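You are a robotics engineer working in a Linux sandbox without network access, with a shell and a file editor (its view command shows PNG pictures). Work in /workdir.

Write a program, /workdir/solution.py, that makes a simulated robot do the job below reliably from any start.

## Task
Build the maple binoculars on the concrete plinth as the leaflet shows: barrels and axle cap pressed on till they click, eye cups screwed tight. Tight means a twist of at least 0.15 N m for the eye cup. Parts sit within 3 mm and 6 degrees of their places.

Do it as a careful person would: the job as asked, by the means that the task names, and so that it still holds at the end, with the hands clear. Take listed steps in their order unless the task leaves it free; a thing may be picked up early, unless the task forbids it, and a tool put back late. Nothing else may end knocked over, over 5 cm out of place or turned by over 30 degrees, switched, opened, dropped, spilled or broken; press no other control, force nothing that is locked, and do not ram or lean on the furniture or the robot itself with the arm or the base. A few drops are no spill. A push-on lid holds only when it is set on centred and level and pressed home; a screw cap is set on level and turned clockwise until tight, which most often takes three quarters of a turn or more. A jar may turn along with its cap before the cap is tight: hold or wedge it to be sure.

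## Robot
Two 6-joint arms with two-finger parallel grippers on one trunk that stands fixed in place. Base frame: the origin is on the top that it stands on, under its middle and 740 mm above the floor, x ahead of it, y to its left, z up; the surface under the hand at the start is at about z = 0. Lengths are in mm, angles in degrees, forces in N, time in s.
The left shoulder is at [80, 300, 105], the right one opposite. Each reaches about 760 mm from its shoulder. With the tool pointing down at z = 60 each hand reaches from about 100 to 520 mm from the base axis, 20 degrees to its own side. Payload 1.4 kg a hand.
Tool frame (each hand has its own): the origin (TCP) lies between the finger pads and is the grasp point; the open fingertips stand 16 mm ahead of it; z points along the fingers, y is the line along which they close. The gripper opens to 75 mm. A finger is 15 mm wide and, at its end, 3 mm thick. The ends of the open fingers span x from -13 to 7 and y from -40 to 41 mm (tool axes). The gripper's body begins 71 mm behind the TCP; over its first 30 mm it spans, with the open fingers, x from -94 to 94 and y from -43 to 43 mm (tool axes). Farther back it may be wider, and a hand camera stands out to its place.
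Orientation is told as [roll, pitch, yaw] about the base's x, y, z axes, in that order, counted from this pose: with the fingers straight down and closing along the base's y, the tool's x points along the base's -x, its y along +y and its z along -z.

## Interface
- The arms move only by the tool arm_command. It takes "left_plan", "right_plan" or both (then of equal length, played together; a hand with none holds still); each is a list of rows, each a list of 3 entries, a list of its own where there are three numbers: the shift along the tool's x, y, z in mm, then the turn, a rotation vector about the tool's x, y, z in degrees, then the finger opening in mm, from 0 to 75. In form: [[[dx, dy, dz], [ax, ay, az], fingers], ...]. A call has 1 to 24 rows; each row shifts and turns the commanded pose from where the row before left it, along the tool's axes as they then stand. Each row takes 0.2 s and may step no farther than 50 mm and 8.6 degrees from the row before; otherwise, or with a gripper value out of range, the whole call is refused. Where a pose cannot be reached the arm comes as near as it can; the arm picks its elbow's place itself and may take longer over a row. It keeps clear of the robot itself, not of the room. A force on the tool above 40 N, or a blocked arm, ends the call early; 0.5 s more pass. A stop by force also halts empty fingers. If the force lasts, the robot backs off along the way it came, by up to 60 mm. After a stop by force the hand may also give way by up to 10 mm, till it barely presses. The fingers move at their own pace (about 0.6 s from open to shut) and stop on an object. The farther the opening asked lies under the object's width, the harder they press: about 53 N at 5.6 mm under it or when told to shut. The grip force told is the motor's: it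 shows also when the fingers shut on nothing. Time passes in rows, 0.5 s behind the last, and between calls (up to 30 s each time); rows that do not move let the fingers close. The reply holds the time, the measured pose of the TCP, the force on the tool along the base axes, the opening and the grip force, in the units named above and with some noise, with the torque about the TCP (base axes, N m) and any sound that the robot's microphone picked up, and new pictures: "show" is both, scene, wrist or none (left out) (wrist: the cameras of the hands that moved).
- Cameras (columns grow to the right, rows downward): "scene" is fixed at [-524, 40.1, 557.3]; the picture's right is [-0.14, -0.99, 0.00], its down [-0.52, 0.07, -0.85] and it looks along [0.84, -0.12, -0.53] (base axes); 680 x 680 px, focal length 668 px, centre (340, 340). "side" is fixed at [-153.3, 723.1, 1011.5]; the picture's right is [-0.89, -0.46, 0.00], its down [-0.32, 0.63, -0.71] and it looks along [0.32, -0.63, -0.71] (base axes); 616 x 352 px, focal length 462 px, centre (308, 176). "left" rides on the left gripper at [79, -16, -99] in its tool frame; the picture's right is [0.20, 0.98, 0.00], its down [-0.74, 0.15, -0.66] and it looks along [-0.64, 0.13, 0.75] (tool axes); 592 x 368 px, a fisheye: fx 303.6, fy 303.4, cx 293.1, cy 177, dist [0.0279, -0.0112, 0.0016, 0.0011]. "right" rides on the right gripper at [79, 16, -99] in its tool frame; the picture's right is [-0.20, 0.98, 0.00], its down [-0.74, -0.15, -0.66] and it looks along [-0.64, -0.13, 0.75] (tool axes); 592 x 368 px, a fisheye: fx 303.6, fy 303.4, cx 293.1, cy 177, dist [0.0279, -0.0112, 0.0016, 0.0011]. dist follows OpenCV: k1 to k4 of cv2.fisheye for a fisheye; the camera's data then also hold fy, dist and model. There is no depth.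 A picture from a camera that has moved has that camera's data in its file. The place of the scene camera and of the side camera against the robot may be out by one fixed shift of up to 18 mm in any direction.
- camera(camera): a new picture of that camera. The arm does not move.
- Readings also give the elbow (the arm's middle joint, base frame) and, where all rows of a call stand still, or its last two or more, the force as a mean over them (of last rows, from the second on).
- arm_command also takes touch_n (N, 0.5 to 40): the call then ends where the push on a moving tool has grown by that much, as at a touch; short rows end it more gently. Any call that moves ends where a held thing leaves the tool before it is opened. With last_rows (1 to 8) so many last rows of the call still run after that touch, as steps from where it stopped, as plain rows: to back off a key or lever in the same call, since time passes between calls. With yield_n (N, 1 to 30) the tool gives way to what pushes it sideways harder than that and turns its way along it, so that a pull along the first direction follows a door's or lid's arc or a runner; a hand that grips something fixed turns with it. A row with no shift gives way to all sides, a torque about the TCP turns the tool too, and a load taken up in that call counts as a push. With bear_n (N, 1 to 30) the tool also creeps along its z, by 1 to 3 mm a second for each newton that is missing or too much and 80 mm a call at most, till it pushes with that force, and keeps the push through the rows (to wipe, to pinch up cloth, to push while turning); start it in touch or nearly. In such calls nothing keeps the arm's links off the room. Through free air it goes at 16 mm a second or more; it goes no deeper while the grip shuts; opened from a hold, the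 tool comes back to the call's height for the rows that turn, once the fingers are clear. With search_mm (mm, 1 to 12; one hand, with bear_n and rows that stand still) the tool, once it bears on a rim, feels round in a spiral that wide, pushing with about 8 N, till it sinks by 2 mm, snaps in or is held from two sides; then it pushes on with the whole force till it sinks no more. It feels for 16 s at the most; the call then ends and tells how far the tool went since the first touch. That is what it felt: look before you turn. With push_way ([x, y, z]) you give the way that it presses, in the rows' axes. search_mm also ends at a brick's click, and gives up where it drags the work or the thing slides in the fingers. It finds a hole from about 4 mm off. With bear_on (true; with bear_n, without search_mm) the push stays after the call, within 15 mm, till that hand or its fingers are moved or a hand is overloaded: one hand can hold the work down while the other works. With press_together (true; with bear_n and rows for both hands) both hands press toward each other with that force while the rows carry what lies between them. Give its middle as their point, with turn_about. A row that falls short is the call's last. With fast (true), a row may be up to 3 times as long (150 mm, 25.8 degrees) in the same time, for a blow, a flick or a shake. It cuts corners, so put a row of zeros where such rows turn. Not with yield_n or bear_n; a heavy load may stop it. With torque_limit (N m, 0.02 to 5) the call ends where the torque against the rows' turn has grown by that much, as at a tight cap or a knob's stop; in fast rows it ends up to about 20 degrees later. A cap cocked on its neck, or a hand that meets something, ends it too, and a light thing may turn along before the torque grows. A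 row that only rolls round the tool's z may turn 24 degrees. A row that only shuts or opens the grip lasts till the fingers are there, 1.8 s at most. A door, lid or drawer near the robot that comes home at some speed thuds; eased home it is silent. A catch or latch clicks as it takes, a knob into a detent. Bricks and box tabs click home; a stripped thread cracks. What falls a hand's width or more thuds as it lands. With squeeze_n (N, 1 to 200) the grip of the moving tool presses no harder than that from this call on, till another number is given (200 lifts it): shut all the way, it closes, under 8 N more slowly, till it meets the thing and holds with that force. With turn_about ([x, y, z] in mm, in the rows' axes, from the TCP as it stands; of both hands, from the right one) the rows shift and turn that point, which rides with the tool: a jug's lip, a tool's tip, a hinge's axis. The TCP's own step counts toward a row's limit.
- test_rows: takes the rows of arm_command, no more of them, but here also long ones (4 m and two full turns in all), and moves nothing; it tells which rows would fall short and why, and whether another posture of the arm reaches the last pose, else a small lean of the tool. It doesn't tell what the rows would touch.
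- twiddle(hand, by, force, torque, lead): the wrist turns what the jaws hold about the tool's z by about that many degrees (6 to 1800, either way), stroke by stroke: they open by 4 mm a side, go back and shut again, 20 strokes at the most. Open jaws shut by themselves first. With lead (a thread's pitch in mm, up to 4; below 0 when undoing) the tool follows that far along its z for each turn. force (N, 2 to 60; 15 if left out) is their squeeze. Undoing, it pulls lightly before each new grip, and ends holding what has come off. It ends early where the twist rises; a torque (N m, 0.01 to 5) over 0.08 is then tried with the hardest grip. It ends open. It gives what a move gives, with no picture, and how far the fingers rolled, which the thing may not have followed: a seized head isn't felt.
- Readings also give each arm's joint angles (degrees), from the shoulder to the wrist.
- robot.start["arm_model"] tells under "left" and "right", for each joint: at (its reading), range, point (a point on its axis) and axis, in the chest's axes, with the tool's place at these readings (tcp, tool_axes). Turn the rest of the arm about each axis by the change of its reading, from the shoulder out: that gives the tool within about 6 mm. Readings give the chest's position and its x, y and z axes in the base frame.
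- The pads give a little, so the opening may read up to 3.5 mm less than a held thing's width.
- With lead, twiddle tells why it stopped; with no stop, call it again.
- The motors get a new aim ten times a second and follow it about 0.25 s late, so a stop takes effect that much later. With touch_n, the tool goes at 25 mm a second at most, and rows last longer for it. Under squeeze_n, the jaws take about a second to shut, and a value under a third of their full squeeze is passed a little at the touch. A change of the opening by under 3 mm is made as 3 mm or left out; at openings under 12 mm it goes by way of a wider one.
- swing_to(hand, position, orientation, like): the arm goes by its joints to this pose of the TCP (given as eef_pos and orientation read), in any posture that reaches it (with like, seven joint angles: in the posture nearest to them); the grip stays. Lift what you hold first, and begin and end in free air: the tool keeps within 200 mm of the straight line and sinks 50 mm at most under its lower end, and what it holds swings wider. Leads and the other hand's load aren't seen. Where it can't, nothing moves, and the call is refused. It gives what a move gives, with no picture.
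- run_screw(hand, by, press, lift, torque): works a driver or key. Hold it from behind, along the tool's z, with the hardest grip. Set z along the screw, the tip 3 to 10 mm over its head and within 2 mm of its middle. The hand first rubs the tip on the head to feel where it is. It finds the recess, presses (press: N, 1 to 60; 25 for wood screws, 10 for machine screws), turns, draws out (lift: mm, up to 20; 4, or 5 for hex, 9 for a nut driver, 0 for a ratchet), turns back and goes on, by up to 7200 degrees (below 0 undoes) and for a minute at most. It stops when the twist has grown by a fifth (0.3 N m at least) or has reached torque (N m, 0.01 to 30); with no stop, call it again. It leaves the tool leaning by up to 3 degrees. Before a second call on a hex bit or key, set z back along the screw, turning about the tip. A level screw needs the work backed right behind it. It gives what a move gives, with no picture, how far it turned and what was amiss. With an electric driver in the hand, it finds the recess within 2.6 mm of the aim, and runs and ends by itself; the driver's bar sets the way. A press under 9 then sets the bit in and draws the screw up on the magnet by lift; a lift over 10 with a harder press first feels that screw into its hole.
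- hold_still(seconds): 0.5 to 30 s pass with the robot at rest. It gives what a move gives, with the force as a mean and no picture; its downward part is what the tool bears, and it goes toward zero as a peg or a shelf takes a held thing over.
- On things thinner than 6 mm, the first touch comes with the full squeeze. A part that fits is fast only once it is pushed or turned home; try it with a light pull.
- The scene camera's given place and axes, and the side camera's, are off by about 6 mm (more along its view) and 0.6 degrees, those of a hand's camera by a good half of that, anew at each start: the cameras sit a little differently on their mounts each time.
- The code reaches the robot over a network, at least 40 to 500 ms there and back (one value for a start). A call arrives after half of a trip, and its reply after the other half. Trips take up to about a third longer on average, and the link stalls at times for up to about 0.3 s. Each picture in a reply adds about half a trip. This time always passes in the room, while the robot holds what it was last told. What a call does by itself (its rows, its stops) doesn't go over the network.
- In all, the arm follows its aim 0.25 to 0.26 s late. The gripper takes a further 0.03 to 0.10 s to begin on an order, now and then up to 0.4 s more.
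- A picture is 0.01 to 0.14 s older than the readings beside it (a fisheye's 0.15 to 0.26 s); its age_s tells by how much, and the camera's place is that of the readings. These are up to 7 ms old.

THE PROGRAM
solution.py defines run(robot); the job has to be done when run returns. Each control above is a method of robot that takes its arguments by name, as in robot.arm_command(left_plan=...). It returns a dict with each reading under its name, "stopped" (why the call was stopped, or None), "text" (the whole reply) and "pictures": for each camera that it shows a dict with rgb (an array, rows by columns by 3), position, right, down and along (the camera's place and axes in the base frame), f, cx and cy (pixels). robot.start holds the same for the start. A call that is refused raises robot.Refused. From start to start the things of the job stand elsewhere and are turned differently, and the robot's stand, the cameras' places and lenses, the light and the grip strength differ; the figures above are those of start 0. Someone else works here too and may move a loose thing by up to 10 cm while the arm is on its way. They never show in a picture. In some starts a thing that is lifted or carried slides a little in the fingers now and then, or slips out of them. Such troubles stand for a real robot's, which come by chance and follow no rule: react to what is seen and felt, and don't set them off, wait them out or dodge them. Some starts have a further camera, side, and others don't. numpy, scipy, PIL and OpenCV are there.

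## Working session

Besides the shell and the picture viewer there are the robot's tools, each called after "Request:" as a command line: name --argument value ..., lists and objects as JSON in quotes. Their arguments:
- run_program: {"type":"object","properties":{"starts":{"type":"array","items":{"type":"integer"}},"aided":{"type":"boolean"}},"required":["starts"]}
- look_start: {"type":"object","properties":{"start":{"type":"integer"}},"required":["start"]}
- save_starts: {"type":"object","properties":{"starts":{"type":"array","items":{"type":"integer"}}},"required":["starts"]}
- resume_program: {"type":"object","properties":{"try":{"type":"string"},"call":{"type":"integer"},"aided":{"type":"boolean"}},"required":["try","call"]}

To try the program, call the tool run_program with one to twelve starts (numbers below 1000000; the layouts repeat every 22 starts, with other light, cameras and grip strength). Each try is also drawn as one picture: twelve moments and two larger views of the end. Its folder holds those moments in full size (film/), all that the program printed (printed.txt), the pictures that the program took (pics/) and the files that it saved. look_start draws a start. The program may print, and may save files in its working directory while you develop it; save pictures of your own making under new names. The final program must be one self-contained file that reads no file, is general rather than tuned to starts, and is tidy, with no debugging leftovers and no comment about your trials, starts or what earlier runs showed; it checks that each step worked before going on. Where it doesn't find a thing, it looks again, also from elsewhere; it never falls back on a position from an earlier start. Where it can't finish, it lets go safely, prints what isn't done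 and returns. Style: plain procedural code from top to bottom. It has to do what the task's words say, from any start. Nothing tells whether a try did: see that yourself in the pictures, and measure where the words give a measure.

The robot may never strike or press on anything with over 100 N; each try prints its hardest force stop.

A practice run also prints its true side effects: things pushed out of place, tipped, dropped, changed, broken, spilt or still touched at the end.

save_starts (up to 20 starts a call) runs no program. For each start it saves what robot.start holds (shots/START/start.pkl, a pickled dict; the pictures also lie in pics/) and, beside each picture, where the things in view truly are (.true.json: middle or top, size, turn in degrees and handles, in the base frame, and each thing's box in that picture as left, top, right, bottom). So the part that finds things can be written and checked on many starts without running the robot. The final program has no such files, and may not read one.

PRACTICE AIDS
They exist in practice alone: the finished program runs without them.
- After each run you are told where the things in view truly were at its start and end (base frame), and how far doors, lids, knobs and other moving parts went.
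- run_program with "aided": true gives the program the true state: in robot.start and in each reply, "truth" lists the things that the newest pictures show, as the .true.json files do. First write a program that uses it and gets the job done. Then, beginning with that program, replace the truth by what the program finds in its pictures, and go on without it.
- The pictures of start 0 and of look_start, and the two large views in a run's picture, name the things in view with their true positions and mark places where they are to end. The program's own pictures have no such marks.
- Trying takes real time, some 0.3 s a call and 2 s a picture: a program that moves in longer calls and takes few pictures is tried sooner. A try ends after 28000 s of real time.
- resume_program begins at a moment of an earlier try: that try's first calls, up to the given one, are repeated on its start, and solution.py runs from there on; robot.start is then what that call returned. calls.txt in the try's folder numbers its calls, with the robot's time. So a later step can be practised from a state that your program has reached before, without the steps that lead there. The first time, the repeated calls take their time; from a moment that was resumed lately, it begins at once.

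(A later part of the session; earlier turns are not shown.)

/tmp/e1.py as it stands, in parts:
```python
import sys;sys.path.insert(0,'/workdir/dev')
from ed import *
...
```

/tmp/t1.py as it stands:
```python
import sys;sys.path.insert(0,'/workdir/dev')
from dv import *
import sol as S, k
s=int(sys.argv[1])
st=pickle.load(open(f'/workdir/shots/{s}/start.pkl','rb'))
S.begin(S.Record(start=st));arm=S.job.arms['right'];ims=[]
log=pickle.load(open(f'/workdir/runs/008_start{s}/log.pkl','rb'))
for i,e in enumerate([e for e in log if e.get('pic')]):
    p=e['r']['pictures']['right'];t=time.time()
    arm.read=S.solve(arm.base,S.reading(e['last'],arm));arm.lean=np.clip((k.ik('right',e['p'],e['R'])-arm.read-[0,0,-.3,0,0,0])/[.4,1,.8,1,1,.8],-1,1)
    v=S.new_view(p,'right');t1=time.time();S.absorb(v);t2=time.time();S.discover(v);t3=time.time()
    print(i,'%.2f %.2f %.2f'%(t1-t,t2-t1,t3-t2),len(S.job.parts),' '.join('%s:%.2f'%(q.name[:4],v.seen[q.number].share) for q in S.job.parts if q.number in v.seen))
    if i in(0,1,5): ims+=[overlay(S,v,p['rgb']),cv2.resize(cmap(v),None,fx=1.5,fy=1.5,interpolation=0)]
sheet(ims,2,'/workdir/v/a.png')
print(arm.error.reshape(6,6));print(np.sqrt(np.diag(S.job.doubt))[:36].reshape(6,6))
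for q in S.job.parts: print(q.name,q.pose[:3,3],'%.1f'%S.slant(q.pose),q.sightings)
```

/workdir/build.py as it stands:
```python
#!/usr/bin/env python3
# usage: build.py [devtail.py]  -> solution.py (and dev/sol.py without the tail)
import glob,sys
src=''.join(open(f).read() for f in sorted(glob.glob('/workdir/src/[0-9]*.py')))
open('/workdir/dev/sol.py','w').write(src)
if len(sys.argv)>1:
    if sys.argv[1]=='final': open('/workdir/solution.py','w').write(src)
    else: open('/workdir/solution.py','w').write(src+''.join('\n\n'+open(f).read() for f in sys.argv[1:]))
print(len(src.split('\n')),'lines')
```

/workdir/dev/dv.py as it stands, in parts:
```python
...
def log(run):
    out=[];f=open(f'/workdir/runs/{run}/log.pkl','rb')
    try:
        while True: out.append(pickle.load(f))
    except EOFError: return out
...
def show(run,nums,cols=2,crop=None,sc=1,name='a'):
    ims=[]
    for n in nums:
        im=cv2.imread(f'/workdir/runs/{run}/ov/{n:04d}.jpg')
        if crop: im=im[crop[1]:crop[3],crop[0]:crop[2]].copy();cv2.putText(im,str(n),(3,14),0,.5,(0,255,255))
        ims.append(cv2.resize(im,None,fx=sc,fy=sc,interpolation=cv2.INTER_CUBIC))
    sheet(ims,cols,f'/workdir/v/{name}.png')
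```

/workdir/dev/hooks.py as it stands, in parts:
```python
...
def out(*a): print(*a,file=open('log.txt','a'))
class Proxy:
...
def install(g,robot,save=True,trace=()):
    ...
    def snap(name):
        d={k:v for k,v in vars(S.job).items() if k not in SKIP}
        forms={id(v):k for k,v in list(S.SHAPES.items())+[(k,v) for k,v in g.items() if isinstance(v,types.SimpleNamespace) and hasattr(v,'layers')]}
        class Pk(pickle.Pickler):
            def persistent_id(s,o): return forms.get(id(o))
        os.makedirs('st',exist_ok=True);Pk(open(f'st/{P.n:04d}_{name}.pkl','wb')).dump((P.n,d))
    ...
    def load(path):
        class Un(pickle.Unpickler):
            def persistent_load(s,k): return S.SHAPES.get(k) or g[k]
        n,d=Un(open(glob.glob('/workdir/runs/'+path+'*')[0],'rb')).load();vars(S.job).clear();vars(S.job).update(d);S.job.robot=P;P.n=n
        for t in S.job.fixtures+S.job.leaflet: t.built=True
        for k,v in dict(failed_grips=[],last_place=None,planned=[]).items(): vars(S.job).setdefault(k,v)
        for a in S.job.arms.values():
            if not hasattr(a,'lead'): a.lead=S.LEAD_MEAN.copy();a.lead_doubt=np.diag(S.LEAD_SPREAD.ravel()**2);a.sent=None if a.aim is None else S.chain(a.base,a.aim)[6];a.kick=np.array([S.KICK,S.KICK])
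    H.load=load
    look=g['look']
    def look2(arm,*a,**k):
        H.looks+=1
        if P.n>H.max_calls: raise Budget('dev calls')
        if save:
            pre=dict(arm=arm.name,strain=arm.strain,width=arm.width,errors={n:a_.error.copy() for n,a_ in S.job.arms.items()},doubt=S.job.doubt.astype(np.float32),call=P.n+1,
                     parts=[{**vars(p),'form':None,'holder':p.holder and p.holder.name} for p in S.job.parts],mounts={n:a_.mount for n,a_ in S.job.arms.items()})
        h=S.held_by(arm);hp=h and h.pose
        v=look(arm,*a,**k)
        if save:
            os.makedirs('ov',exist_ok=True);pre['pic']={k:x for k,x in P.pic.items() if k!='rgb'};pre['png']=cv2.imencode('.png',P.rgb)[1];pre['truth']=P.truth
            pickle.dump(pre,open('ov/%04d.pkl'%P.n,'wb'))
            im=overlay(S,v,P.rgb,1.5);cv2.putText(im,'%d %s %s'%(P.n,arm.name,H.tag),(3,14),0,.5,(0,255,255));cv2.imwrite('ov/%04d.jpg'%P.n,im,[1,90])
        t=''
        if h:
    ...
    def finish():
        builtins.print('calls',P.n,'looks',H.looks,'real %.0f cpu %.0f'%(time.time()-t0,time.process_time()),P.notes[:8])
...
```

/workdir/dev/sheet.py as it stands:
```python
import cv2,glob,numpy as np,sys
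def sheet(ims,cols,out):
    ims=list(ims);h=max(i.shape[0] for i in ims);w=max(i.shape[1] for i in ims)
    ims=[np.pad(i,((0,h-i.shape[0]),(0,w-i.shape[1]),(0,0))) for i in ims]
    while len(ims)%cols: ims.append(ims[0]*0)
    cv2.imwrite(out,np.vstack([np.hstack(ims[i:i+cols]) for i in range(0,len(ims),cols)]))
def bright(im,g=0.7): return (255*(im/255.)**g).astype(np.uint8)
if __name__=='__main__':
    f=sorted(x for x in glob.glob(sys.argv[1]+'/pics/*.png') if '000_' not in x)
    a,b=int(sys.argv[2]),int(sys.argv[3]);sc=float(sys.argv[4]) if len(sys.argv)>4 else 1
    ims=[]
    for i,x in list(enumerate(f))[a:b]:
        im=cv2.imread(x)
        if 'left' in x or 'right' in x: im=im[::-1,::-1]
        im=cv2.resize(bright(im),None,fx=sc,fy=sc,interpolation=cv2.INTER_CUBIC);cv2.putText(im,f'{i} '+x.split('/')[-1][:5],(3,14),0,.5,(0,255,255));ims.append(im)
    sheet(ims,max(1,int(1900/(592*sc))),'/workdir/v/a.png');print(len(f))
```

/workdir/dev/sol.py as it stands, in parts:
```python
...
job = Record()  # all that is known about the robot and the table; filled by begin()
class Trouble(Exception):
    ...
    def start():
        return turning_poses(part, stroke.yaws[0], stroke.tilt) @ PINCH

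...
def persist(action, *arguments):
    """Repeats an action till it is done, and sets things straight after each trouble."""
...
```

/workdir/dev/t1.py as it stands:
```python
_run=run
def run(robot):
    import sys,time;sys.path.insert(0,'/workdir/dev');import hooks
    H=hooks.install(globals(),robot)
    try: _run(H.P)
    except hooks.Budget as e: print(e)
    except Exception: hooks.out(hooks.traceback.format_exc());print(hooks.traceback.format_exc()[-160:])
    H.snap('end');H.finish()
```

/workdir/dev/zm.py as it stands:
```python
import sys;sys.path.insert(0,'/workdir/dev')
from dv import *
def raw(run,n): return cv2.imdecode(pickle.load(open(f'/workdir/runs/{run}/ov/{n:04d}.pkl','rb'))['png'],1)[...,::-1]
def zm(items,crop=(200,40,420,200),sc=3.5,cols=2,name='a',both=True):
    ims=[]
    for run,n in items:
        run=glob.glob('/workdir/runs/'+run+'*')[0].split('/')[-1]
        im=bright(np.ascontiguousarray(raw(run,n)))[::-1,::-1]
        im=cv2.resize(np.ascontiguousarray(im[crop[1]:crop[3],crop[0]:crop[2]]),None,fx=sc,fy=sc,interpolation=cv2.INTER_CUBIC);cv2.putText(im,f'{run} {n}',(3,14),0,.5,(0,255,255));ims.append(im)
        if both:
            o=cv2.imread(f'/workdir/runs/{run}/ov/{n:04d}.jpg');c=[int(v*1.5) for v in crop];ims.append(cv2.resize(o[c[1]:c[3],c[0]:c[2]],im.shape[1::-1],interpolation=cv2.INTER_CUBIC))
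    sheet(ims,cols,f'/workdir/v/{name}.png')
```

```bash
cd /workdir; cat > dev/ed.py <<'E'
import os
def path(f): return '/workdir/'+f if os.path.exists('/workdir/'+f) else '/workdir/src/'+f+'.py'
def sub(f,a,b,n=1):
    f=path(f);s=open(f).read();assert a in s,(f,a);open(f,'w').write(s.replace(a,b) if n==0 else s.replace(a,b,n))
def cut(f,a,b,new):
    f=path(f);s=open(f).read();i=s.index(a);j=s.index(b,i+1) if b else len(s);open(f,'w').write(s[:i]+new+s[j:])
E
python3 /tmp/e1.py; grep -n "lag\b" src/*; ./build.py dev/t1.py; grep -E "^\[(11[2-9]|12[0-3])\]" runs/028_start1/log.txt | cut -c1-200; python3 -c "
import sys;sys.path.insert(0,'dev')
from dv import *
show('028_start1',[116,118],2,None,0.8)
"
```

```text
src/5_move.py:221:    """A move that meets nothing, and so shows how far the joints lag."""
2250 lines
[114]   look r 18  pli0:86 hoo3:82
[114] carry_out -> PLACED lens hood [ 0.44 -0.66  0.08  0.  ] slant 0.3
[114] carry_out === 1 lens hood cpu 11 real 292
[114]  pick right lens hood13 at [ 184. -184.] slant 0 w 56 cost 5.9 tilt 17 q [ 40. -21. 143.  52. -16. -64.] -> [ 412. -256.   22.] slant 0 q [  7.  15. 104.  44.  -3.  -9.]
[116]   look r 18  pli0:95 hoo3:89
[118]   look r 18  pli0:92 hoo3:84 hoo13:82
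[118] PRINT Trying again: the lens hood is not where it was.
[119] carry_out === 1 lens hood cpu 12 real 304
[119]  pick right lens hood13 at [ 143. -146.] slant 0 w 56 cost 5.9 tilt 17 q [ 63. -20. 142.  51.  15.  62.] -> [ 412. -256.   22.] slant 0 q [  8.  15. 104.  44.  -2.  -5.]
[122]   look r 18  pli0:83 hoo3:74
```

View /workdir/v/a.png

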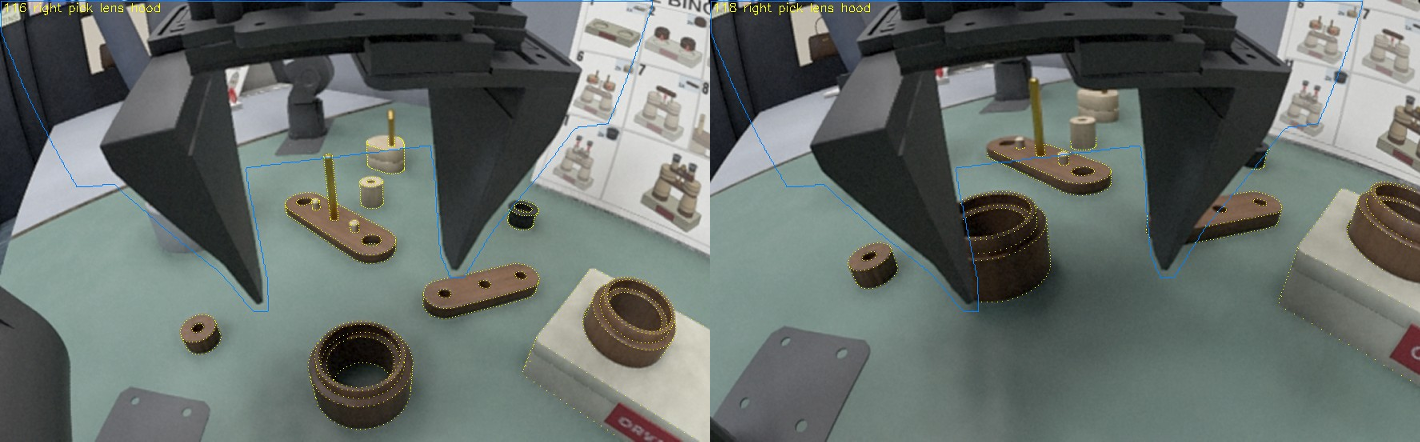

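```bash
cd /workdir; cat > dev/t4.py <<'E'
def run(robot):
    import sys,time,json,glob;sys.path.insert(0,'/workdir/dev');import hooks
    H=hooks.install(globals(),robot);H.resume()
    try:
        for step in job.steps:
            if not step.done: persist(carry_out,step)
        if 'finish' in globals(): finish()
    except hooks.Budget as e: print(e)
    except Exception: hooks.out(hooks.traceback.format_exc());print(hooks.traceback.format_exc()[-160:])
    H.snap('end');H.finish()
E
python3 - <<'E'
s=open('/workdir/dev/hooks.py').read()
s=s.replace("    H.load=load\n","""    H.load=load
    def resume():
        def miss(p):
            run,name=p.split('/st/');r=[x[3] for x in log(run) if x[0]<=int(name[:4]) and 'right_joint angles' in x[3]][-1]
            return sum(np.abs(np.subtract(r[k],robot.start[k])).sum() for k in('right_joint angles','left_joint angles'))
        p=min(open('/workdir/dev/resume.txt').read().split(),key=miss);out('resumed',p,miss(p));load(p)
    H.resume=resume
""")
open('/workdir/dev/hooks.py','w').write(s)
E
echo "028_start1/st/0422_carry_out 028_start21/st/0428_carry_out" > dev/resume.txt; ./build.py dev/t4.py; sed -n '420,424p' runs/028_start1/calls.txt | cut -c1-150
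```

```text
2250 lines
420 843.4 s arm_command
421 845.8 s arm_command
422 846.2 s camera
423 852.4 s arm_command
424 855.1 s arm_command
```

Request:
resume_program --try "028_start1" --call 422

```text
start 1: the program ran to its end; ended at 1377 s after 288 calls; force stops 0; side effects: none; picture: runs/030_start1/film.png
truly, at the start (base frame, mm): concrete plinth middle [375.0, -214.0, 16.0], turned -47.0 degrees; axle bridge middle [146.0, -5.0, 37.0], turned -45.0 degrees; eyepiece yoke middle [267.0, -102.0, 6.0], turned 16.0 degrees; lens hood middle [182.0, -181.0, 17.0], turned 85.0 degrees; objective lens middle [239.0, -315.0, 8.0], turned -160.0 degrees; prism housing middle [196.0, 150.0, 39.0], turned 116.0 degrees; lens hood middle [356.0, -362.0, 17.0], turned -100.0 degrees; objective lens middle [656.0, -438.0, 8.0], turned 179.0 degrees; prism housing middle [432.0, -437.0, 39.0], turned -148.0 degrees; long eyepiece middle [180.0, 43.0, 13.0], turned -77.0 degrees; short eyepiece middle [620.0, -323.0, 7.0], turned 87.0 degrees; dioptre ring middle [477.0, -199.0, 6.0], turned 118.0 degrees; focus ring middle [69.0, -152.0, 7.0], turned 12.0 degrees; maple barrel middle [271.0, 74.0, 24.0], turned 138.0 degrees; eye cup middle [329.0, 0.0, 9.0], turned -151.0 degrees; maple barrel middle [508.0, -294.0, 24.0], turned -128.0 degrees
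truly, at the end (base frame, mm): concrete plinth middle [375.0, -214.0, 16.0], turned -47.0 degrees; axle bridge middle [376.0, -213.0, 137.0], turned 133.0 degrees; eyepiece yoke middle [376.0, -213.0, 148.0], turned -47.0 degrees; lens hood middle [412.0, -251.0, 39.0], turned 96.0 degrees; prism housing middle [407.0, -246.0, 149.0], turned -47.0 degrees; lens hood middle [341.0, -175.0, 39.0], turned -68.0 degrees; objective lens middle [412.0, -252.0, 56.0], turned -110.0 degrees; prism housing middle [345.0, -179.0, 149.0], turned 130.0 degrees; long eyepiece middle [354.0, -190.0, 166.0], turned 132.0 degrees; short eyepiece middle [398.0, -236.0, 172.0], turned 79.0 degrees; dioptre ring middle [398.0, -236.0, 159.0], turned -168.0 degrees; focus ring middle [376.0, -214.0, 160.0], turned 85.0 degrees; maple barrel middle [412.0, -251.0, 86.0], turned 51.0 degrees; eye cup middle [354.0, -190.0, 191.0], turned 179.0 degrees; maple barrel middle [341.0, -175.0, 86.0], turned -81.0 degrees; eye cup middle [567.0, -179.0, 9.0], turned -147.0 degrees
651 Trying again: the grip on the eye cup has failed.
688 Trying again: the grip on the eye cup has failed.
710 Trying again: the grip on the eye cup has failed.
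710 dev budget
calls 710 looks 82 real 639 cpu 14 []
```

```bash
cd /workdir; grep -v "  settle" runs/030_start1/log.txt | grep -v "look r" | cut -c1-200; grep -A200 "screw_tight" runs/030_start1/log.txt | head -60 | cut -c1-200
```

```text
resumed 028_start1/st/0422_carry_out 0.0
[422] carry_out === 10 focus ring cpu 1 real 0
[422]  pick right focus ring17 at [  71. -155.] slant 0 w 26 cost 11.3 tilt -24 q [ 74.  13. 125.  66.  -6.  12.] -> [ 379. -218.  154.] slant 0 q [ 34.   6.  95.  76.  23. -98.]
[434]  pick -> width 25.6 in hand off plan [-0.38 -0.27  0.97  0.09 -0.03 -0.11]
[434]  put_on focus ring
[440]   engage focus ring
[455]    line_up -> PECK want [-0.06 -0.03] got [-0.04 -0.18] yaw 0.00 0.00
[456]    dip -> al/ac [-0.5  -0.63] over-top -1.1 over-seat 20.0 tilt [ 1.11 -3.73] yaw 0.0 F [-3.5, -2.4, -0.8] w 25.6 
[457]    dip -> al/ac [-0.4  -0.71] over-top -1.6 over-seat 19.5 tilt [ 1.08 -3.82] yaw 0.0 F [-5.5, -3.2, -2.4] w 25.6 
[458]    dip -> al/ac [-1.49 -0.16] over-top 1.7 over-seat 22.8 tilt [ 1.06 -3.18] yaw 0.0 F [-0.4, 0.3, -1.1] w 25.6 
[468]    line_up -> PECK want [0.49 0.25] got [0.36 0.22] yaw 0.00 0.00
[469]    dip -> al/ac [ 1.18 -0.01] over-top -2.1 over-seat 19.0 tilt [ 0.87 -3.54] yaw 0.0 F [-1.5, 0.9, 1.5] w 25.6 
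[470]    dip -> al/ac [ 1.03 -0.33] over-top -1.5 over-seat 19.6 tilt [ 0.79 -3.43] yaw 0.0 F [-2.7, -0.9, -0.4] w 25.6 
[471]    dip -> al/ac [0.84 0.35] over-top 1.2 over-seat 22.3 tilt [ 0.74 -2.93] yaw 0.0 F [-0.6, -0.4, -2.9] w 25.6 
[478]    line_up -> PECK want [ 0.91 -0.33] got [ 0.99 -0.36] yaw 0.00 0.00
[479]    dip -> al/ac [ 0.7  -0.46] over-top -1.6 over-seat 19.4 tilt [ 0.65 -3.97] yaw 0.0 F [-4.3, -3.0, -1.4] w 25.6 
[480]    dip -> al/ac [ 0.71 -0.46] over-top -1.5 over-seat 19.5 tilt [ 0.63 -3.95] yaw 0.0 F [-3.8, -0.8, -0.1] w 25.6 
[481]    dip -> al/ac [0.12 0.8 ] over-top 4.0 over-seat 25.0 tilt [ 0.59 -2.95] yaw 0.0 F [-0.5, -0.4, -1.2] w 25.6 
[491]    line_up -> PECK want [-0.11  0.78] got [-0.06  0.69] yaw 0.00 0.00
[492]    dip -> al/ac [0.84 0.66] over-top -1.7 over-seat 19.3 tilt [ 0.55 -3.24] yaw 0.0 F [0.4, 1.0, 2.7] w 25.6 
[493]    dip -> al/ac [0.63 0.51] over-top -2.1 over-seat 18.9 tilt [ 0.55 -3.32] yaw 0.0 F [-3.9, -1.5, -1.4] w 25.6 
[494]    dip -> al/ac [0.17 1.35] over-top 3.4 over-seat 24.3 tilt [ 0.23 -2.32] yaw 0.0 F [0.7, 0.7, -0.3] w 25.6 
[501]    line_up -> PECK want [1.49 0.6 ] got [1.59 0.57] yaw 0.00 0.00
[502]    dip -> al/ac [ 2.25 -0.92] over-top -4.5 over-seat 16.5 tilt [-0.03 -4.26] yaw 0.0 F [-0.7, 0.7, -0.7] w 25.6 
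[502]   engage -> al/ac [ 2.25 -0.92] over-top -4.5 over-seat 16.5 tilt [-0.03 -4.26] yaw 0.0 F [-0.7, 0.7, -0.7] w 25.6
[503]   slide_home -> al/ac [0.49 0.2 ] over-top -20.6 over-seat 0.3 tilt [-0.32 -0.04] yaw 0.0 F [-1.2, 0.1, -0.1] w 25.6 
[506] carry_out -> PLACED focus ring [-0.98  0.9  -0.91  0.  ] slant 0.8
[506] carry_out === 11 dioptre ring cpu 4 real 163
[506]  pick right dioptre ring15 at [ 479. -205.] slant 0 w 26 cost 11.4 tilt 44 q [ 25.  46.  70.  74.  43. 104.] -> [ 401. -243.  154.] slant 0 q [ 20.  -7. 107.  45.  28.  35.]
[516]  pick -> width 25.3 in hand off plan [-0.84  0.03  1.46 -0.06  1.08 -0.43]
[516]  put_on dioptre ring
[522]   engage dioptre ring
[529]    line_up -> PECK want [ 0.14 -0.03] got [0.02 0.26] yaw 0.00 0.00
[530]    dip -> al/ac [0.7  1.22] over-top -4.6 over-seat 30.0 tilt [0.56 2.04] yaw 0.0 F [0.0, -0.5, 0.3] w 25.3 
[530]   engage -> al/ac [0.7  1.22] over-top -4.6 over-seat 30.0 tilt [0.56 2.04] yaw 0.0 F [0.0, -0.5, 0.3] w 25.3
[531]   slide_home -> al/ac [-0.42  0.75] over-top -34.5 over-seat 0.0 tilt [-0.08 -0.3 ] yaw 0.0 F [-0.5, 0.0, 0.8] w 25.3 
[534] carry_out -> PLACED dioptre ring [-0.42  0.75 -0.49  0.  ] slant 0.2
[534] carry_out === 12 axle cap cpu 6 real 217
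[534]  pick right axle cap12 at [ 288. -485.] slant 0 w 16 cost 6.7 tilt 25 q [-32.   3. 127.  37.  21.  55.] -> [ 379. -219.  167.] slant 0 q [14.  2. 90. 64. -4. -7.]
[546]  pick -> width 14.7 in hand off plan [ 0.21 -0.05  0.65  0.25  0.41 -0.09]
[546]  put_on axle cap
[553]   engage axle cap
[557]    line_up -> PECK want [-0.1  0.1] got [0.11 0.03] yaw 0.00 0.00
[558]    dip -> al/ac [ 1.33 -0.07] over-top -2.6 over-seat 5.6 tilt [ 1.06 -0.09] yaw 0.0 F [-2.5, -1.8, -1.7] w 14.7 
[559]    dip -> al/ac [1.91 0.02] over-top -5.4 over-seat 2.8 tilt [ 1.56 -0.08] yaw 0.0 F [-2.1, -0.9, -1.1] w 14.7 
   !! #560  heard: snap
[561]    press_home -> al/ac [1.35 0.54] over-top -7.5 over-seat 0.7 tilt [ 2.19 -0.09] yaw 0.0 F [-3.1, -0.4, -0.8] w 14.7 True
[561]   engage -> al/ac [1.35 0.54] over-top -7.5 over-seat 0.7 tilt [ 2.19 -0.09] yaw 0.0 F [-3.1, -0.4, -0.8] w 14.7
[564] carry_out -> PLACED axle cap [0.4  0.04 0.64 0.  ] slant 0.1
[564] carry_out === 13 long eyepiece cpu 7 real 283
[564]  pick right long eyepiece8 at [183.  39.] slant 0 w 24 cost 6.3 tilt 35 q [ 61.  12. 116.  32. -30. -54.] -> [ 358. -194.  154.] slant 0 q [29. -2. 97. 65. 29. 53.]
[574]  pick -> width 21.8 in hand off plan [0.33 0.07 0.3  0.25 0.1  0.25]
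[574]  put_on long eyepiece
[581]   engage long eyepiece
[587]    line_up -> PECK want [-0.06 -0.06] got [-0.22  0.03] yaw 0.00 0.00
[588]    dip -> al/ac [-0.13  1.39] over-top -4.4 over-seat 30.5 tilt [0.49 2.44] yaw 0.0 F [-0.5, -2.1, -2.3] w 21.8 
[588]   engage -> al/ac [-0.13  1.39] over-top -4.4 over-seat 30.5 tilt [0.49 2.44] yaw 0.0 F [-0.5, -2.1, -2.3] w 21.8
[589]   slide_home -> al/ac [-1.22 -0.05] over-top -34.9 over-seat -0.1 tilt [-0.08 -0.24] yaw 0.0 F [2.2, 0.7, 2.1] w 21.8 
[592] carry_out -> PLACED long eyepiece [-0.46 -0.2  -0.09  0.  ] slant 0.2
[592] carry_out === 14 short eyepiece cpu 9 real 356
[592]  pick right short eyepiece16 at [ 620. -331.] slant 0 w 24 cost 6.9 tilt 35 q [-3. 47. 68. 31. -2. -2.] -> [ 400. -242.  165.] slant 0 q [14. -3. 98. 53. 12. 19.]
[602]  pick -> width 22.7 in hand off plan [-0.38 -0.15 -0.68  0.03 -0.27 -0.15]
[602]  put_on short eyepiece
[607]   engage short eyepiece
[613]    line_up -> PECK want [-0.09  0.05] got [0.06 0.05] yaw 0.00 0.00
[614]    dip -> al/ac [ 1.2  -0.07] over-top -4.1 over-seat 18.6 tilt [1.5  1.02] yaw 0.0 F [-2.6, -1.1, -1.6] w 22.7 
[614]   engage -> al/ac [ 1.2  -0.07] over-top -4.1 over-seat 18.6 tilt [1.5  1.02] yaw 0.0 F [-2.6, -1.1, -1.6] w 22.7
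[615]   slide_home -> al/ac [ 0.1 -0.5] over-top -23.0 over-seat -0.3 tilt [-0.24  0.24] yaw 0.0 F [2.1, 0.6, 2.1] w 22.7 
[618] carry_out -> PLACED short eyepiece [-0.53  0.24 -0.18  0.  ] slant 0.3
[618] carry_out === 15 eye cup cpu 10 real 406
[618]  pick right eye cup9 at [332.  -5.] slant 0 w 31 cost 4.9 tilt 25 q [ 47.  20. 105.  30.   0.   2.] -> [ 358. -194.  180.] slant 0 q [20. -0. 88. 68.  1.  3.]
[627]  pick -> width 27.5 in hand off plan [-0.41  0.12  0.83 -0.38 -0.12  0.59]
[627]  put_on eye cup
[632]   engage eye cup
[635]    line_up -> PECK want [0.04 0.02] got [ 0.05 -0.06] yaw 0.00 0.00
[636]    dip -> al/ac [0.9  0.99] over-top -3.2 over-seat 5.5 tilt [ 1.82 -0.07] yaw 0.0 F [-1.8, -0.7, -1.2] w 27.5 
[636]   engage -> al/ac [0.9  0.99] over-top -3.2 over-seat 5.5 tilt [ 1.82 -0.07] yaw 0.0 F [-1.8, -0.7, -1.2] w 27.5
[639]  screw_tight 
[639]   best_stroke -> right tilt 30 yaws [425 335] cost 14.9
[651] PRINT Trying again: the grip on the eye cup has failed.
[652] carry_out === 15 eye cup cpu 12 real 456
[652]  screw_tight 
[652]   best_stroke -> right tilt 30 yaws [425 335] cost 14.8
[664]   turn_through -> felt [0.2  0.22 0.21] w 27.8 grip 11.1
[673]   turn_through -> felt [0.1  0.24 0.11] w 27.8 grip 11.6
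[682]   turn_through -> felt [0.24 0.24 0.21] w 28.2 grip 6.5
[688] PRINT Trying again: the grip on the eye cup has failed.
[689] carry_out === 15 eye cup cpu 13 real 585
[689]  screw_tight 
[689]   best_stroke -> right tilt 30 yaws [425 335] cost 14.9
[702]   turn_through -> felt [0.15 0.21 0.23] w 27.8 grip 10.6
[710] PRINT Trying again: the grip on the eye cup has failed.
[710] PRINT dev budget
[639]  screw_tight 
[639]   best_stroke -> right tilt 30 yaws [425 335] cost 14.9
[641]   look r 18  yok1:93 hou4:87 hou6:98 eye8:86 cup9:84 cap12:90 rin15:79 eye16:93 rin17:64
[643]   look r 18  yok1:92 hou4:83 hou6:88 eye8:83 cup9:90 cap12:96 rin15:84 eye16:89 rin17:57
[645]   look r 18  yok1:90 hou4:87 hou6:90 eye8:82 cup9:87 bri10:100 cap12:97 rin15:80 eye16:95 rin17:67
[649]   settle 4 steps [-0.12  1.26 -0.07  0.06 -0.29  0.3 ] -> [-0.37  0.25  0.49 -0.57 -0.56  0.1 ] 0.9
[651] PRINT Trying again: the grip on the eye cup has failed.
[652] carry_out === 15 eye cup cpu 12 real 456
[652]  screw_tight 
[652]   best_stroke -> right tilt 30 yaws [425 335] cost 14.8
[654]   look r 18  yok1:93 hou4:90 hou6:100 eye8:77 cup9:87 cap12:84 rin15:73 eye16:91 rin17:57
[656]   look r 18  yok1:90 hou4:90 hou6:95 eye8:91 cup9:95 cap12:95 rin15:81 eye16:89 rin17:64
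[658]   look r 18  yok1:93 hou4:83 hou6:94 eye8:74 cup9:89 bri10:94 cap12:99 rin15:83 eye16:91 rin17:58
[659]   settle 1 steps [ 0.38  0.28 -1.22  0.   -0.17  0.22] -> [-0.12  0.18  0.35  0.07 -0.46  0.23] 0.5
[664]   turn_through -> felt [0.2  0.22 0.21] w 27.8 grip 11.1
[667]   look r 18  yok1:90 hou4:85 hou6:89 eye8:87 cup9:93 bri10:100 cap12:93 rin15:84 eye16:92 rin17:60
[668]   settle 1 steps [-1.05  0.36 -0.22  0.06  0.19  0.26] -> [-0.34 -0.13 -0.23 -0.15 -0.22  0.97] 0.6
[673]   turn_through -> felt [0.1  0.24 0.11] w 27.8 grip 11.6
[676]   look r 18  yok1:88 hou4:86 hou6:91 eye8:73 cup9:90 bri10:97 cap12:96 rin15:81 eye16:93 rin17:64
[677]   settle 1 steps [-0.85  0.75  0.55  0.   -0.02 -0.05] -> [-0.38 -0.21  0.37 -0.33 -0.22  0.11] 0.7
[682]   turn_through -> felt [0.24 0.24 0.21] w 28.2 grip 6.5
[685]   look r 18  yok1:70 hou4:88 hou6:96 eye8:63 cup9:81 bri10:74 cap12:95 rin15:85 eye16:94 rin17:61
[686]   settle 1 steps [0.17 0.64 0.89 0.02 0.09 0.  ] -> [ 0.31  0.03  0.67 -0.17  0.06 -0.07] 0.7
[688] PRINT Trying again: the grip on the eye cup has failed.
[689] carry_out === 15 eye cup cpu 13 real 585
[689]  screw_tight 
[689]   best_stroke -> right tilt 30 yaws [425 335] cost 14.9
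[691]   look r 18  yok1:83 hou4:91 hou6:97 eye8:65 cup9:79 cap12:89 rin15:71 eye16:92 rin17:66
[693]   look r 18  yok1:87 hou4:89 hou6:95 eye8:61 cup9:80 bri10:81 cap12:99 rin15:82 eye16:96 rin17:56
[695]   look r 18  yok1:85 hou4:92 hou6:95 eye8:61 cup9:90 bri10:100 cap12:96 rin15:83 eye16:96 rin17:60
[697]   settle 2 steps [-0.43  1.55  0.37  0.06 -0.13 -0.03] -> [ 0.04 -0.17 -0.23 -0.77 -0.31 -0.15] 0.6
[702]   turn_through -> felt [0.15 0.21 0.23] w 27.8 grip 10.6
[705]   look r 18  yok1:75 hou4:90 hou6:92 eye8:61 cup9:87 bri10:89 cap12:97 rin15:86 eye16:96 rin17:59
[708]   settle 3 steps [ 0.02  1.07  1.47 -0.01 -0.36  0.03] -> [ 0.22  0.55 -1.01 -0.24  0.44 -0.93] 1.1
[710] PRINT Trying again: the grip on the eye cup has failed.
[710] PRINT dev budget
```

View /workdir/runs/030_start1/film.png

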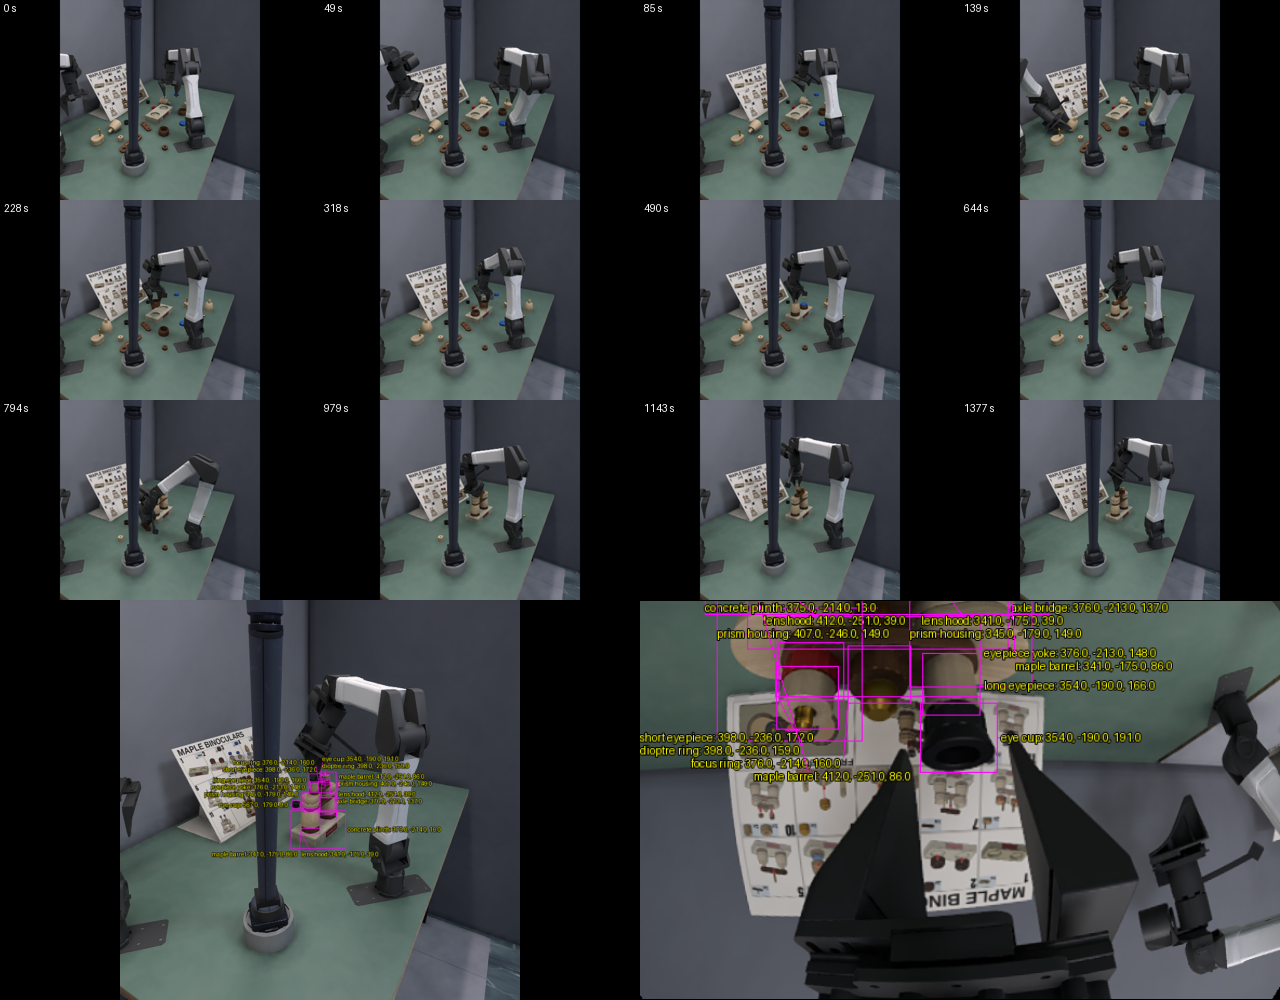

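```bash
cd /workdir; python3 - <<'E'
import sys;sys.path.insert(0,'dev')
from dv import *
for n,fn,kw,r in log('030_start1'):
    if n>=635 and fn!='camera': print(n,len(kw['right_plan']),{k:v for k,v in kw.items() if k!='right_plan'},'open %.0f'%kw['right_plan'][-1][2],'t %.1f'%r['clock'],r['right_gripper_width'],r['right_grip_force'],r['right_force'],r['right_wrist_torque'],r['right_joint angles'])
from zm import zm
zm([('030_start1',n) for n in (635,641,645,667,676,685,705)],(200,60,420,220),2.4,4,both=False)
E
```

```text
636 6 {} open 21 t 1239.7 27.5 52.3 [-1.8, -0.7, -1.2] [0.01, -0.01, 0.01] [21.4, 2.1, 0.0, 83.1, 73.0, 93.3, 4.0]
637 1 {'squeeze_n': 200} open 40 t 1241.4 39.4 0.2 [-1.5, -0.4, -1.7] [0.02, -0.01, -0.01] [21.4, 2.1, 0.0, 83.1, 73.0, 93.3, 4.0]
638 6 {} open 40 t 1243.7 39.4 0.1 [-1.3, -1.5, -2.7] [0.06, -0.03, -0.02] [21.5, 3.1, 0.0, 74.9, 80.2, 93.3, 4.0]
640 14 {} open 43 t 1248.4 43.5 0.1 [-1.7, 0.7, -2.9] [0.02, -0.02, 0.01] [12.8, 3.1, 0.0, 76.6, 83.0, 67.6, -48.9]
642 6 {} open 43 t 1251.5 43.5 0.1 [-0.2, 0.3, -0.7] [0.0, -0.02, -0.03] [13.5, 1.7, 0.0, 82.2, 77.9, 68.3, -48.0]
644 6 {} open 43 t 1254.3 43.5 0.0 [0.0, 0.0, -0.6] [0.0, 0.02, 0.01] [13.9, 1.5, 0.0, 84.8, 75.5, 68.1, -47.4]
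646 3 {} open 43 t 1256.6 43.5 0.0 [-1.0, 0.0, -1.4] [-0.02, -0.02, -0.04] [13.7, 1.6, 0.0, 84.8, 75.5, 67.6, -48.0]
647 3 {} open 43 t 1258.2 43.5 0.0 [-0.2, 2.1, -0.4] [-0.05, -0.02, -0.04] [13.7, 1.5, 0.0, 84.8, 75.5, 67.4, -47.9]
648 3 {} open 43 t 1259.8 43.5 0.0 [-2.1, -0.4, -2.3] [0.02, -0.05, 0.02] [13.8, 1.9, 0.0, 84.8, 75.5, 67.3, -47.6]
649 3 {} open 43 t 1261.3 43.5 0.0 [-0.7, 0.6, -1.7] [0.01, -0.06, -0.01] [13.7, 1.7, 0.0, 84.8, 75.5, 67.3, -47.6]
650 1 {'squeeze_n': 10} open 0 t 1262.5 34.6 0.1 [-2.3, 0.7, -1.6] [0.02, 0.01, -0.03] [13.6, 1.7, 0.0, 84.8, 75.5, 67.2, -47.7]
651 1 {'squeeze_n': 200} open 43 t 1264.1 42.9 0.0 [-2.2, 0.3, -1.9] [0.01, 0.0, -0.05] [13.6, 1.7, 0.0, 84.7, 75.5, 67.2, -47.7]
652 6 {} open 43 t 1266.3 42.9 0.2 [-0.5, 0.3, -1.9] [-0.02, -0.02, 0.02] [12.3, 3.3, 0.0, 76.2, 83.1, 67.0, -49.2]
653 5 {} open 43 t 1268.4 42.9 0.0 [-1.2, -0.5, -2.2] [0.02, 0.01, -0.01] [12.7, 3.2, 0.0, 76.2, 83.0, 67.7, -48.9]
655 6 {} open 43 t 1271.3 42.9 0.0 [0.1, -0.4, -0.7] [0.02, 0.02, 0.0] [13.8, 1.8, 0.0, 82.6, 77.6, 68.3, -47.8]
657 6 {} open 43 t 1274.2 42.9 0.0 [0.3, 0.5, 0.5] [0.0, 0.06, 0.0] [14.0, 1.4, 0.0, 84.7, 75.6, 68.1, -47.4]
659 3 {} open 43 t 1276.7 42.9 0.0 [-1.8, 0.4, -2.6] [0.02, -0.04, -0.02] [14.0, 1.7, 0.0, 84.7, 75.7, 68.1, -47.4]
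660 1 {'squeeze_n': 10} open 0 t 1278.4 28.2 5.4 [-1.0, -0.6, 0.1] [0.05, -0.02, 0.03] [14.0, 1.7, 0.0, 84.7, 75.6, 68.1, -47.4]
661 6 {} open 0 t 1280.5 27.8 10.7 [6.0, -0.2, 8.2] [-0.02, 0.12, 0.12] [18.3, -4.5, 0.0, 92.0, 65.2, 82.4, -16.4]
662 6 {} open 0 t 1282.7 28.2 11.3 [-3.1, -4.9, 0.6] [0.08, -0.17, 0.13] [23.5, -4.0, 0.0, 91.4, 65.5, 99.9, 14.3]
663 6 {} open 0 t 1285.0 27.8 11.7 [-3.5, -4.8, -0.6] [0.06, -0.11, 0.11] [27.8, 1.5, 0.0, 85.0, 75.4, 114.6, 46.7]
664 2 {} open 0 t 1286.4 27.8 11.1 [-1.6, 0.4, 0.1] [-0.01, -0.02, -0.12] [27.5, 1.4, 0.0, 84.9, 75.5, 114.9, 47.3]
665 1 {'squeeze_n': 200} open 43 t 1288.0 42.9 0.0 [-0.4, 0.1, -0.9] [0.0, 0.06, 0.0] [27.6, 1.4, 0.0, 84.9, 75.5, 114.9, 47.2]
666 22 {} open 43 t 1293.5 42.9 0.0 [-3.2, -0.1, -1.9] [0.0, -0.07, -0.02] [14.0, 1.2, 0.0, 85.3, 75.0, 68.4, -47.4]
668 4 {} open 43 t 1296.2 42.9 0.0 [-0.5, -0.5, -1.5] [0.0, -0.04, 0.09] [14.0, 1.2, 0.0, 85.3, 75.0, 68.4, -46.5]
669 1 {'squeeze_n': 10} open 0 t 1297.9 28.2 14.0 [-0.2, 0.5, 0.8] [0.01, 0.01, 0.01] [14.1, 1.2, 0.0, 85.3, 75.0, 68.4, -46.5]
670 6 {} open 0 t 1300.2 27.8 11.8 [6.7, 0.3, 9.1] [-0.02, 0.11, 0.14] [18.4, -4.6, 0.0, 92.1, 65.0, 82.7, -15.9]
671 6 {} open 0 t 1302.3 27.8 12.3 [-4.6, -4.1, -0.2] [0.03, -0.13, 0.15] [23.4, -4.4, 0.0, 91.9, 65.0, 99.8, 14.2]
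672 6 {} open 0 t 1304.6 27.8 11.9 [-3.7, -5.8, 0.1] [0.09, -0.02, 0.17] [27.8, 1.0, 0.0, 85.6, 74.9, 115.0, 47.2]
673 2 {} open 0 t 1306.0 27.8 11.6 [1.5, 1.7, 0.6] [0.0, 0.04, -0.1] [27.7, 1.0, 0.0, 85.5, 75.1, 115.2, 47.7]
674 1 {'squeeze_n': 200} open 43 t 1307.7 42.9 0.1 [-0.9, -1.2, -0.8] [-0.01, -0.04, 0.0] [27.6, 1.1, 0.0, 85.5, 75.1, 115.2, 47.7]
675 22 {} open 43 t 1313.1 42.9 0.0 [-1.4, -0.1, -0.8] [-0.01, -0.05, 0.02] [13.9, 1.3, 0.0, 85.4, 75.2, 68.1, -47.8]
677 3 {} open 43 t 1315.5 42.9 0.0 [1.9, 0.0, 0.5] [0.01, 0.03, 0.01] [13.8, 1.3, 0.0, 85.4, 75.2, 67.8, -47.5]
678 1 {'squeeze_n': 10} open 0 t 1317.2 28.2 6.6 [1.7, 0.2, 1.7] [-0.03, 0.01, 0.02] [13.8, 1.2, 0.0, 85.4, 75.2, 67.8, -47.5]
679 6 {} open 0 t 1319.4 28.2 6.1 [6.0, -0.5, 8.3] [-0.07, 0.09, 0.1] [18.2, -4.7, 0.0, 92.4, 64.8, 82.2, -16.6]
680 6 {} open 0 t 1321.5 28.2 6.8 [-4.0, -4.6, 0.3] [0.09, -0.13, 0.14] [23.4, -4.3, 0.0, 92.0, 65.1, 99.8, 14.2]
681 6 {} open 0 t 1323.8 28.2 6.9 [-3.6, -4.0, -0.2] [0.11, -0.1, 0.14] [27.7, 1.3, 0.0, 85.4, 75.1, 114.7, 46.7]
682 2 {} open 0 t 1325.2 28.2 6.5 [0.6, 1.7, 0.4] [-0.07, 0.05, -0.1] [27.4, 1.2, 0.0, 85.4, 75.2, 115.0, 47.4]
683 1 {'squeeze_n': 200} open 43 t 1326.9 43.2 0.1 [1.9, 2.8, 1.7] [0.0, -0.01, 0.0] [27.5, 1.2, 0.0, 85.4, 75.2, 115.0, 47.1]
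684 22 {} open 43 t 1332.3 43.2 0.0 [-1.5, 0.3, -2.3] [0.0, -0.03, 0.0] [13.9, 0.9, 0.0, 86.0, 75.0, 68.2, -47.8]
686 3 {} open 43 t 1334.6 43.2 0.1 [0.6, -0.2, -0.2] [0.05, 0.06, 0.02] [13.9, 0.9, 0.0, 86.0, 75.0, 68.0, -47.7]
687 1 {'squeeze_n': 10} open 0 t 1335.8 34.2 0.0 [2.2, 0.8, 1.1] [0.02, 0.01, 0.0] [13.9, 0.9, 0.0, 86.0, 75.0, 68.0, -47.8]
688 1 {'squeeze_n': 200} open 43 t 1337.5 42.9 0.0 [0.9, -0.5, 0.6] [0.02, 0.04, 0.0] [13.8, 0.9, 0.0, 86.0, 75.0, 68.0, -47.8]
689 6 {} open 43 t 1339.7 42.9 0.0 [-1.6, 0.3, -1.2] [0.0, 0.02, -0.02] [12.6, 2.1, 0.0, 77.8, 82.3, 67.8, -49.2]
690 5 {} open 43 t 1341.9 42.9 0.0 [-1.2, 0.4, -1.8] [0.01, -0.04, -0.01] [12.7, 2.7, 0.0, 77.0, 83.0, 67.6, -49.1]
692 6 {} open 43 t 1344.8 42.9 0.1 [0.9, 0.7, 1.5] [-0.04, 0.08, 0.01] [13.4, 1.6, 0.0, 82.9, 77.9, 68.3, -48.2]
694 6 {} open 43 t 1347.7 42.9 0.0 [1.1, 0.6, -0.1] [0.01, 0.02, 0.01] [13.7, 1.2, 0.0, 85.5, 75.4, 68.1, -48.0]
696 3 {} open 43 t 1350.2 42.9 0.0 [0.5, 1.5, -0.4] [-0.05, -0.01, -0.07] [13.5, 1.2, 0.0, 85.5, 75.4, 67.7, -48.1]
697 3 {} open 43 t 1351.8 42.9 0.1 [0.3, 1.0, -0.4] [0.01, -0.04, -0.02] [13.5, 1.2, 0.0, 85.5, 75.5, 67.2, -48.1]
698 1 {'squeeze_n': 10} open 0 t 1353.5 28.2 6.2 [1.1, 1.3, 0.1] [0.05, 0.03, -0.03] [13.5, 1.2, 0.0, 85.5, 75.4, 67.3, -48.1]
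699 6 {} open 0 t 1355.7 27.8 10.8 [6.2, -0.1, 7.2] [0.06, 0.12, 0.14] [18.2, -4.9, 0.0, 92.6, 64.7, 82.4, -16.2]
700 6 {} open 0 t 1357.9 27.8 10.4 [-4.1, -4.7, 0.6] [0.14, -0.15, 0.13] [23.4, -4.7, 0.0, 92.3, 64.8, 99.8, 14.3]
701 6 {} open 0 t 1360.0 27.8 10.2 [-4.3, -6.2, 0.1] [0.18, -0.13, 0.1] [27.6, 0.9, 0.0, 85.8, 74.7, 114.6, 46.6]
702 2 {} open 0 t 1361.4 27.8 10.6 [-1.4, 1.0, 1.0] [-0.01, 0.02, -0.14] [27.3, 0.9, 0.0, 85.8, 74.8, 114.8, 47.2]
703 1 {'squeeze_n': 200} open 43 t 1362.6 42.9 0.1 [0.7, 0.9, 0.1] [-0.02, -0.04, -0.05] [27.3, 0.8, 0.0, 85.8, 74.8, 114.8, 47.0]
704 22 {} open 43 t 1367.9 42.9 0.2 [0.2, 0.6, -1.3] [-0.02, 0.03, -0.05] [13.7, 1.2, 0.0, 85.8, 75.4, 68.1, -47.9]
706 4 {} open 43 t 1370.8 42.9 0.0 [1.0, 1.2, 0.6] [-0.01, -0.04, -0.04] [13.6, 1.2, 0.0, 85.8, 75.4, 67.8, -49.1]
707 3 {} open 43 t 1372.3 42.9 0.0 [-0.6, 0.4, -1.4] [0.01, 0.01, -0.03] [13.6, 0.8, 0.0, 85.8, 75.4, 67.5, -48.9]
708 3 {} open 43 t 1373.9 42.9 0.2 [0.0, 1.5, 0.1] [0.02, -0.01, -0.02] [13.6, 0.8, 0.0, 85.8, 75.4, 67.7, -49.0]
709 1 {'squeeze_n': 10} open 0 t 1375.2 33.9 0.0 [0.9, 1.0, -0.1] [-0.02, 0.0, -0.01] [13.6, 0.8, 0.0, 85.8, 75.4, 67.7, -49.0]
710 1 {'squeeze_n': 200} open 43 t 1376.7 42.9 0.0 [1.0, 0.2, -0.4] [0.02, 0.02, 0.0] [13.7, 0.8, 0.0, 85.8, 75.4, 67.8, -48.9]
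```

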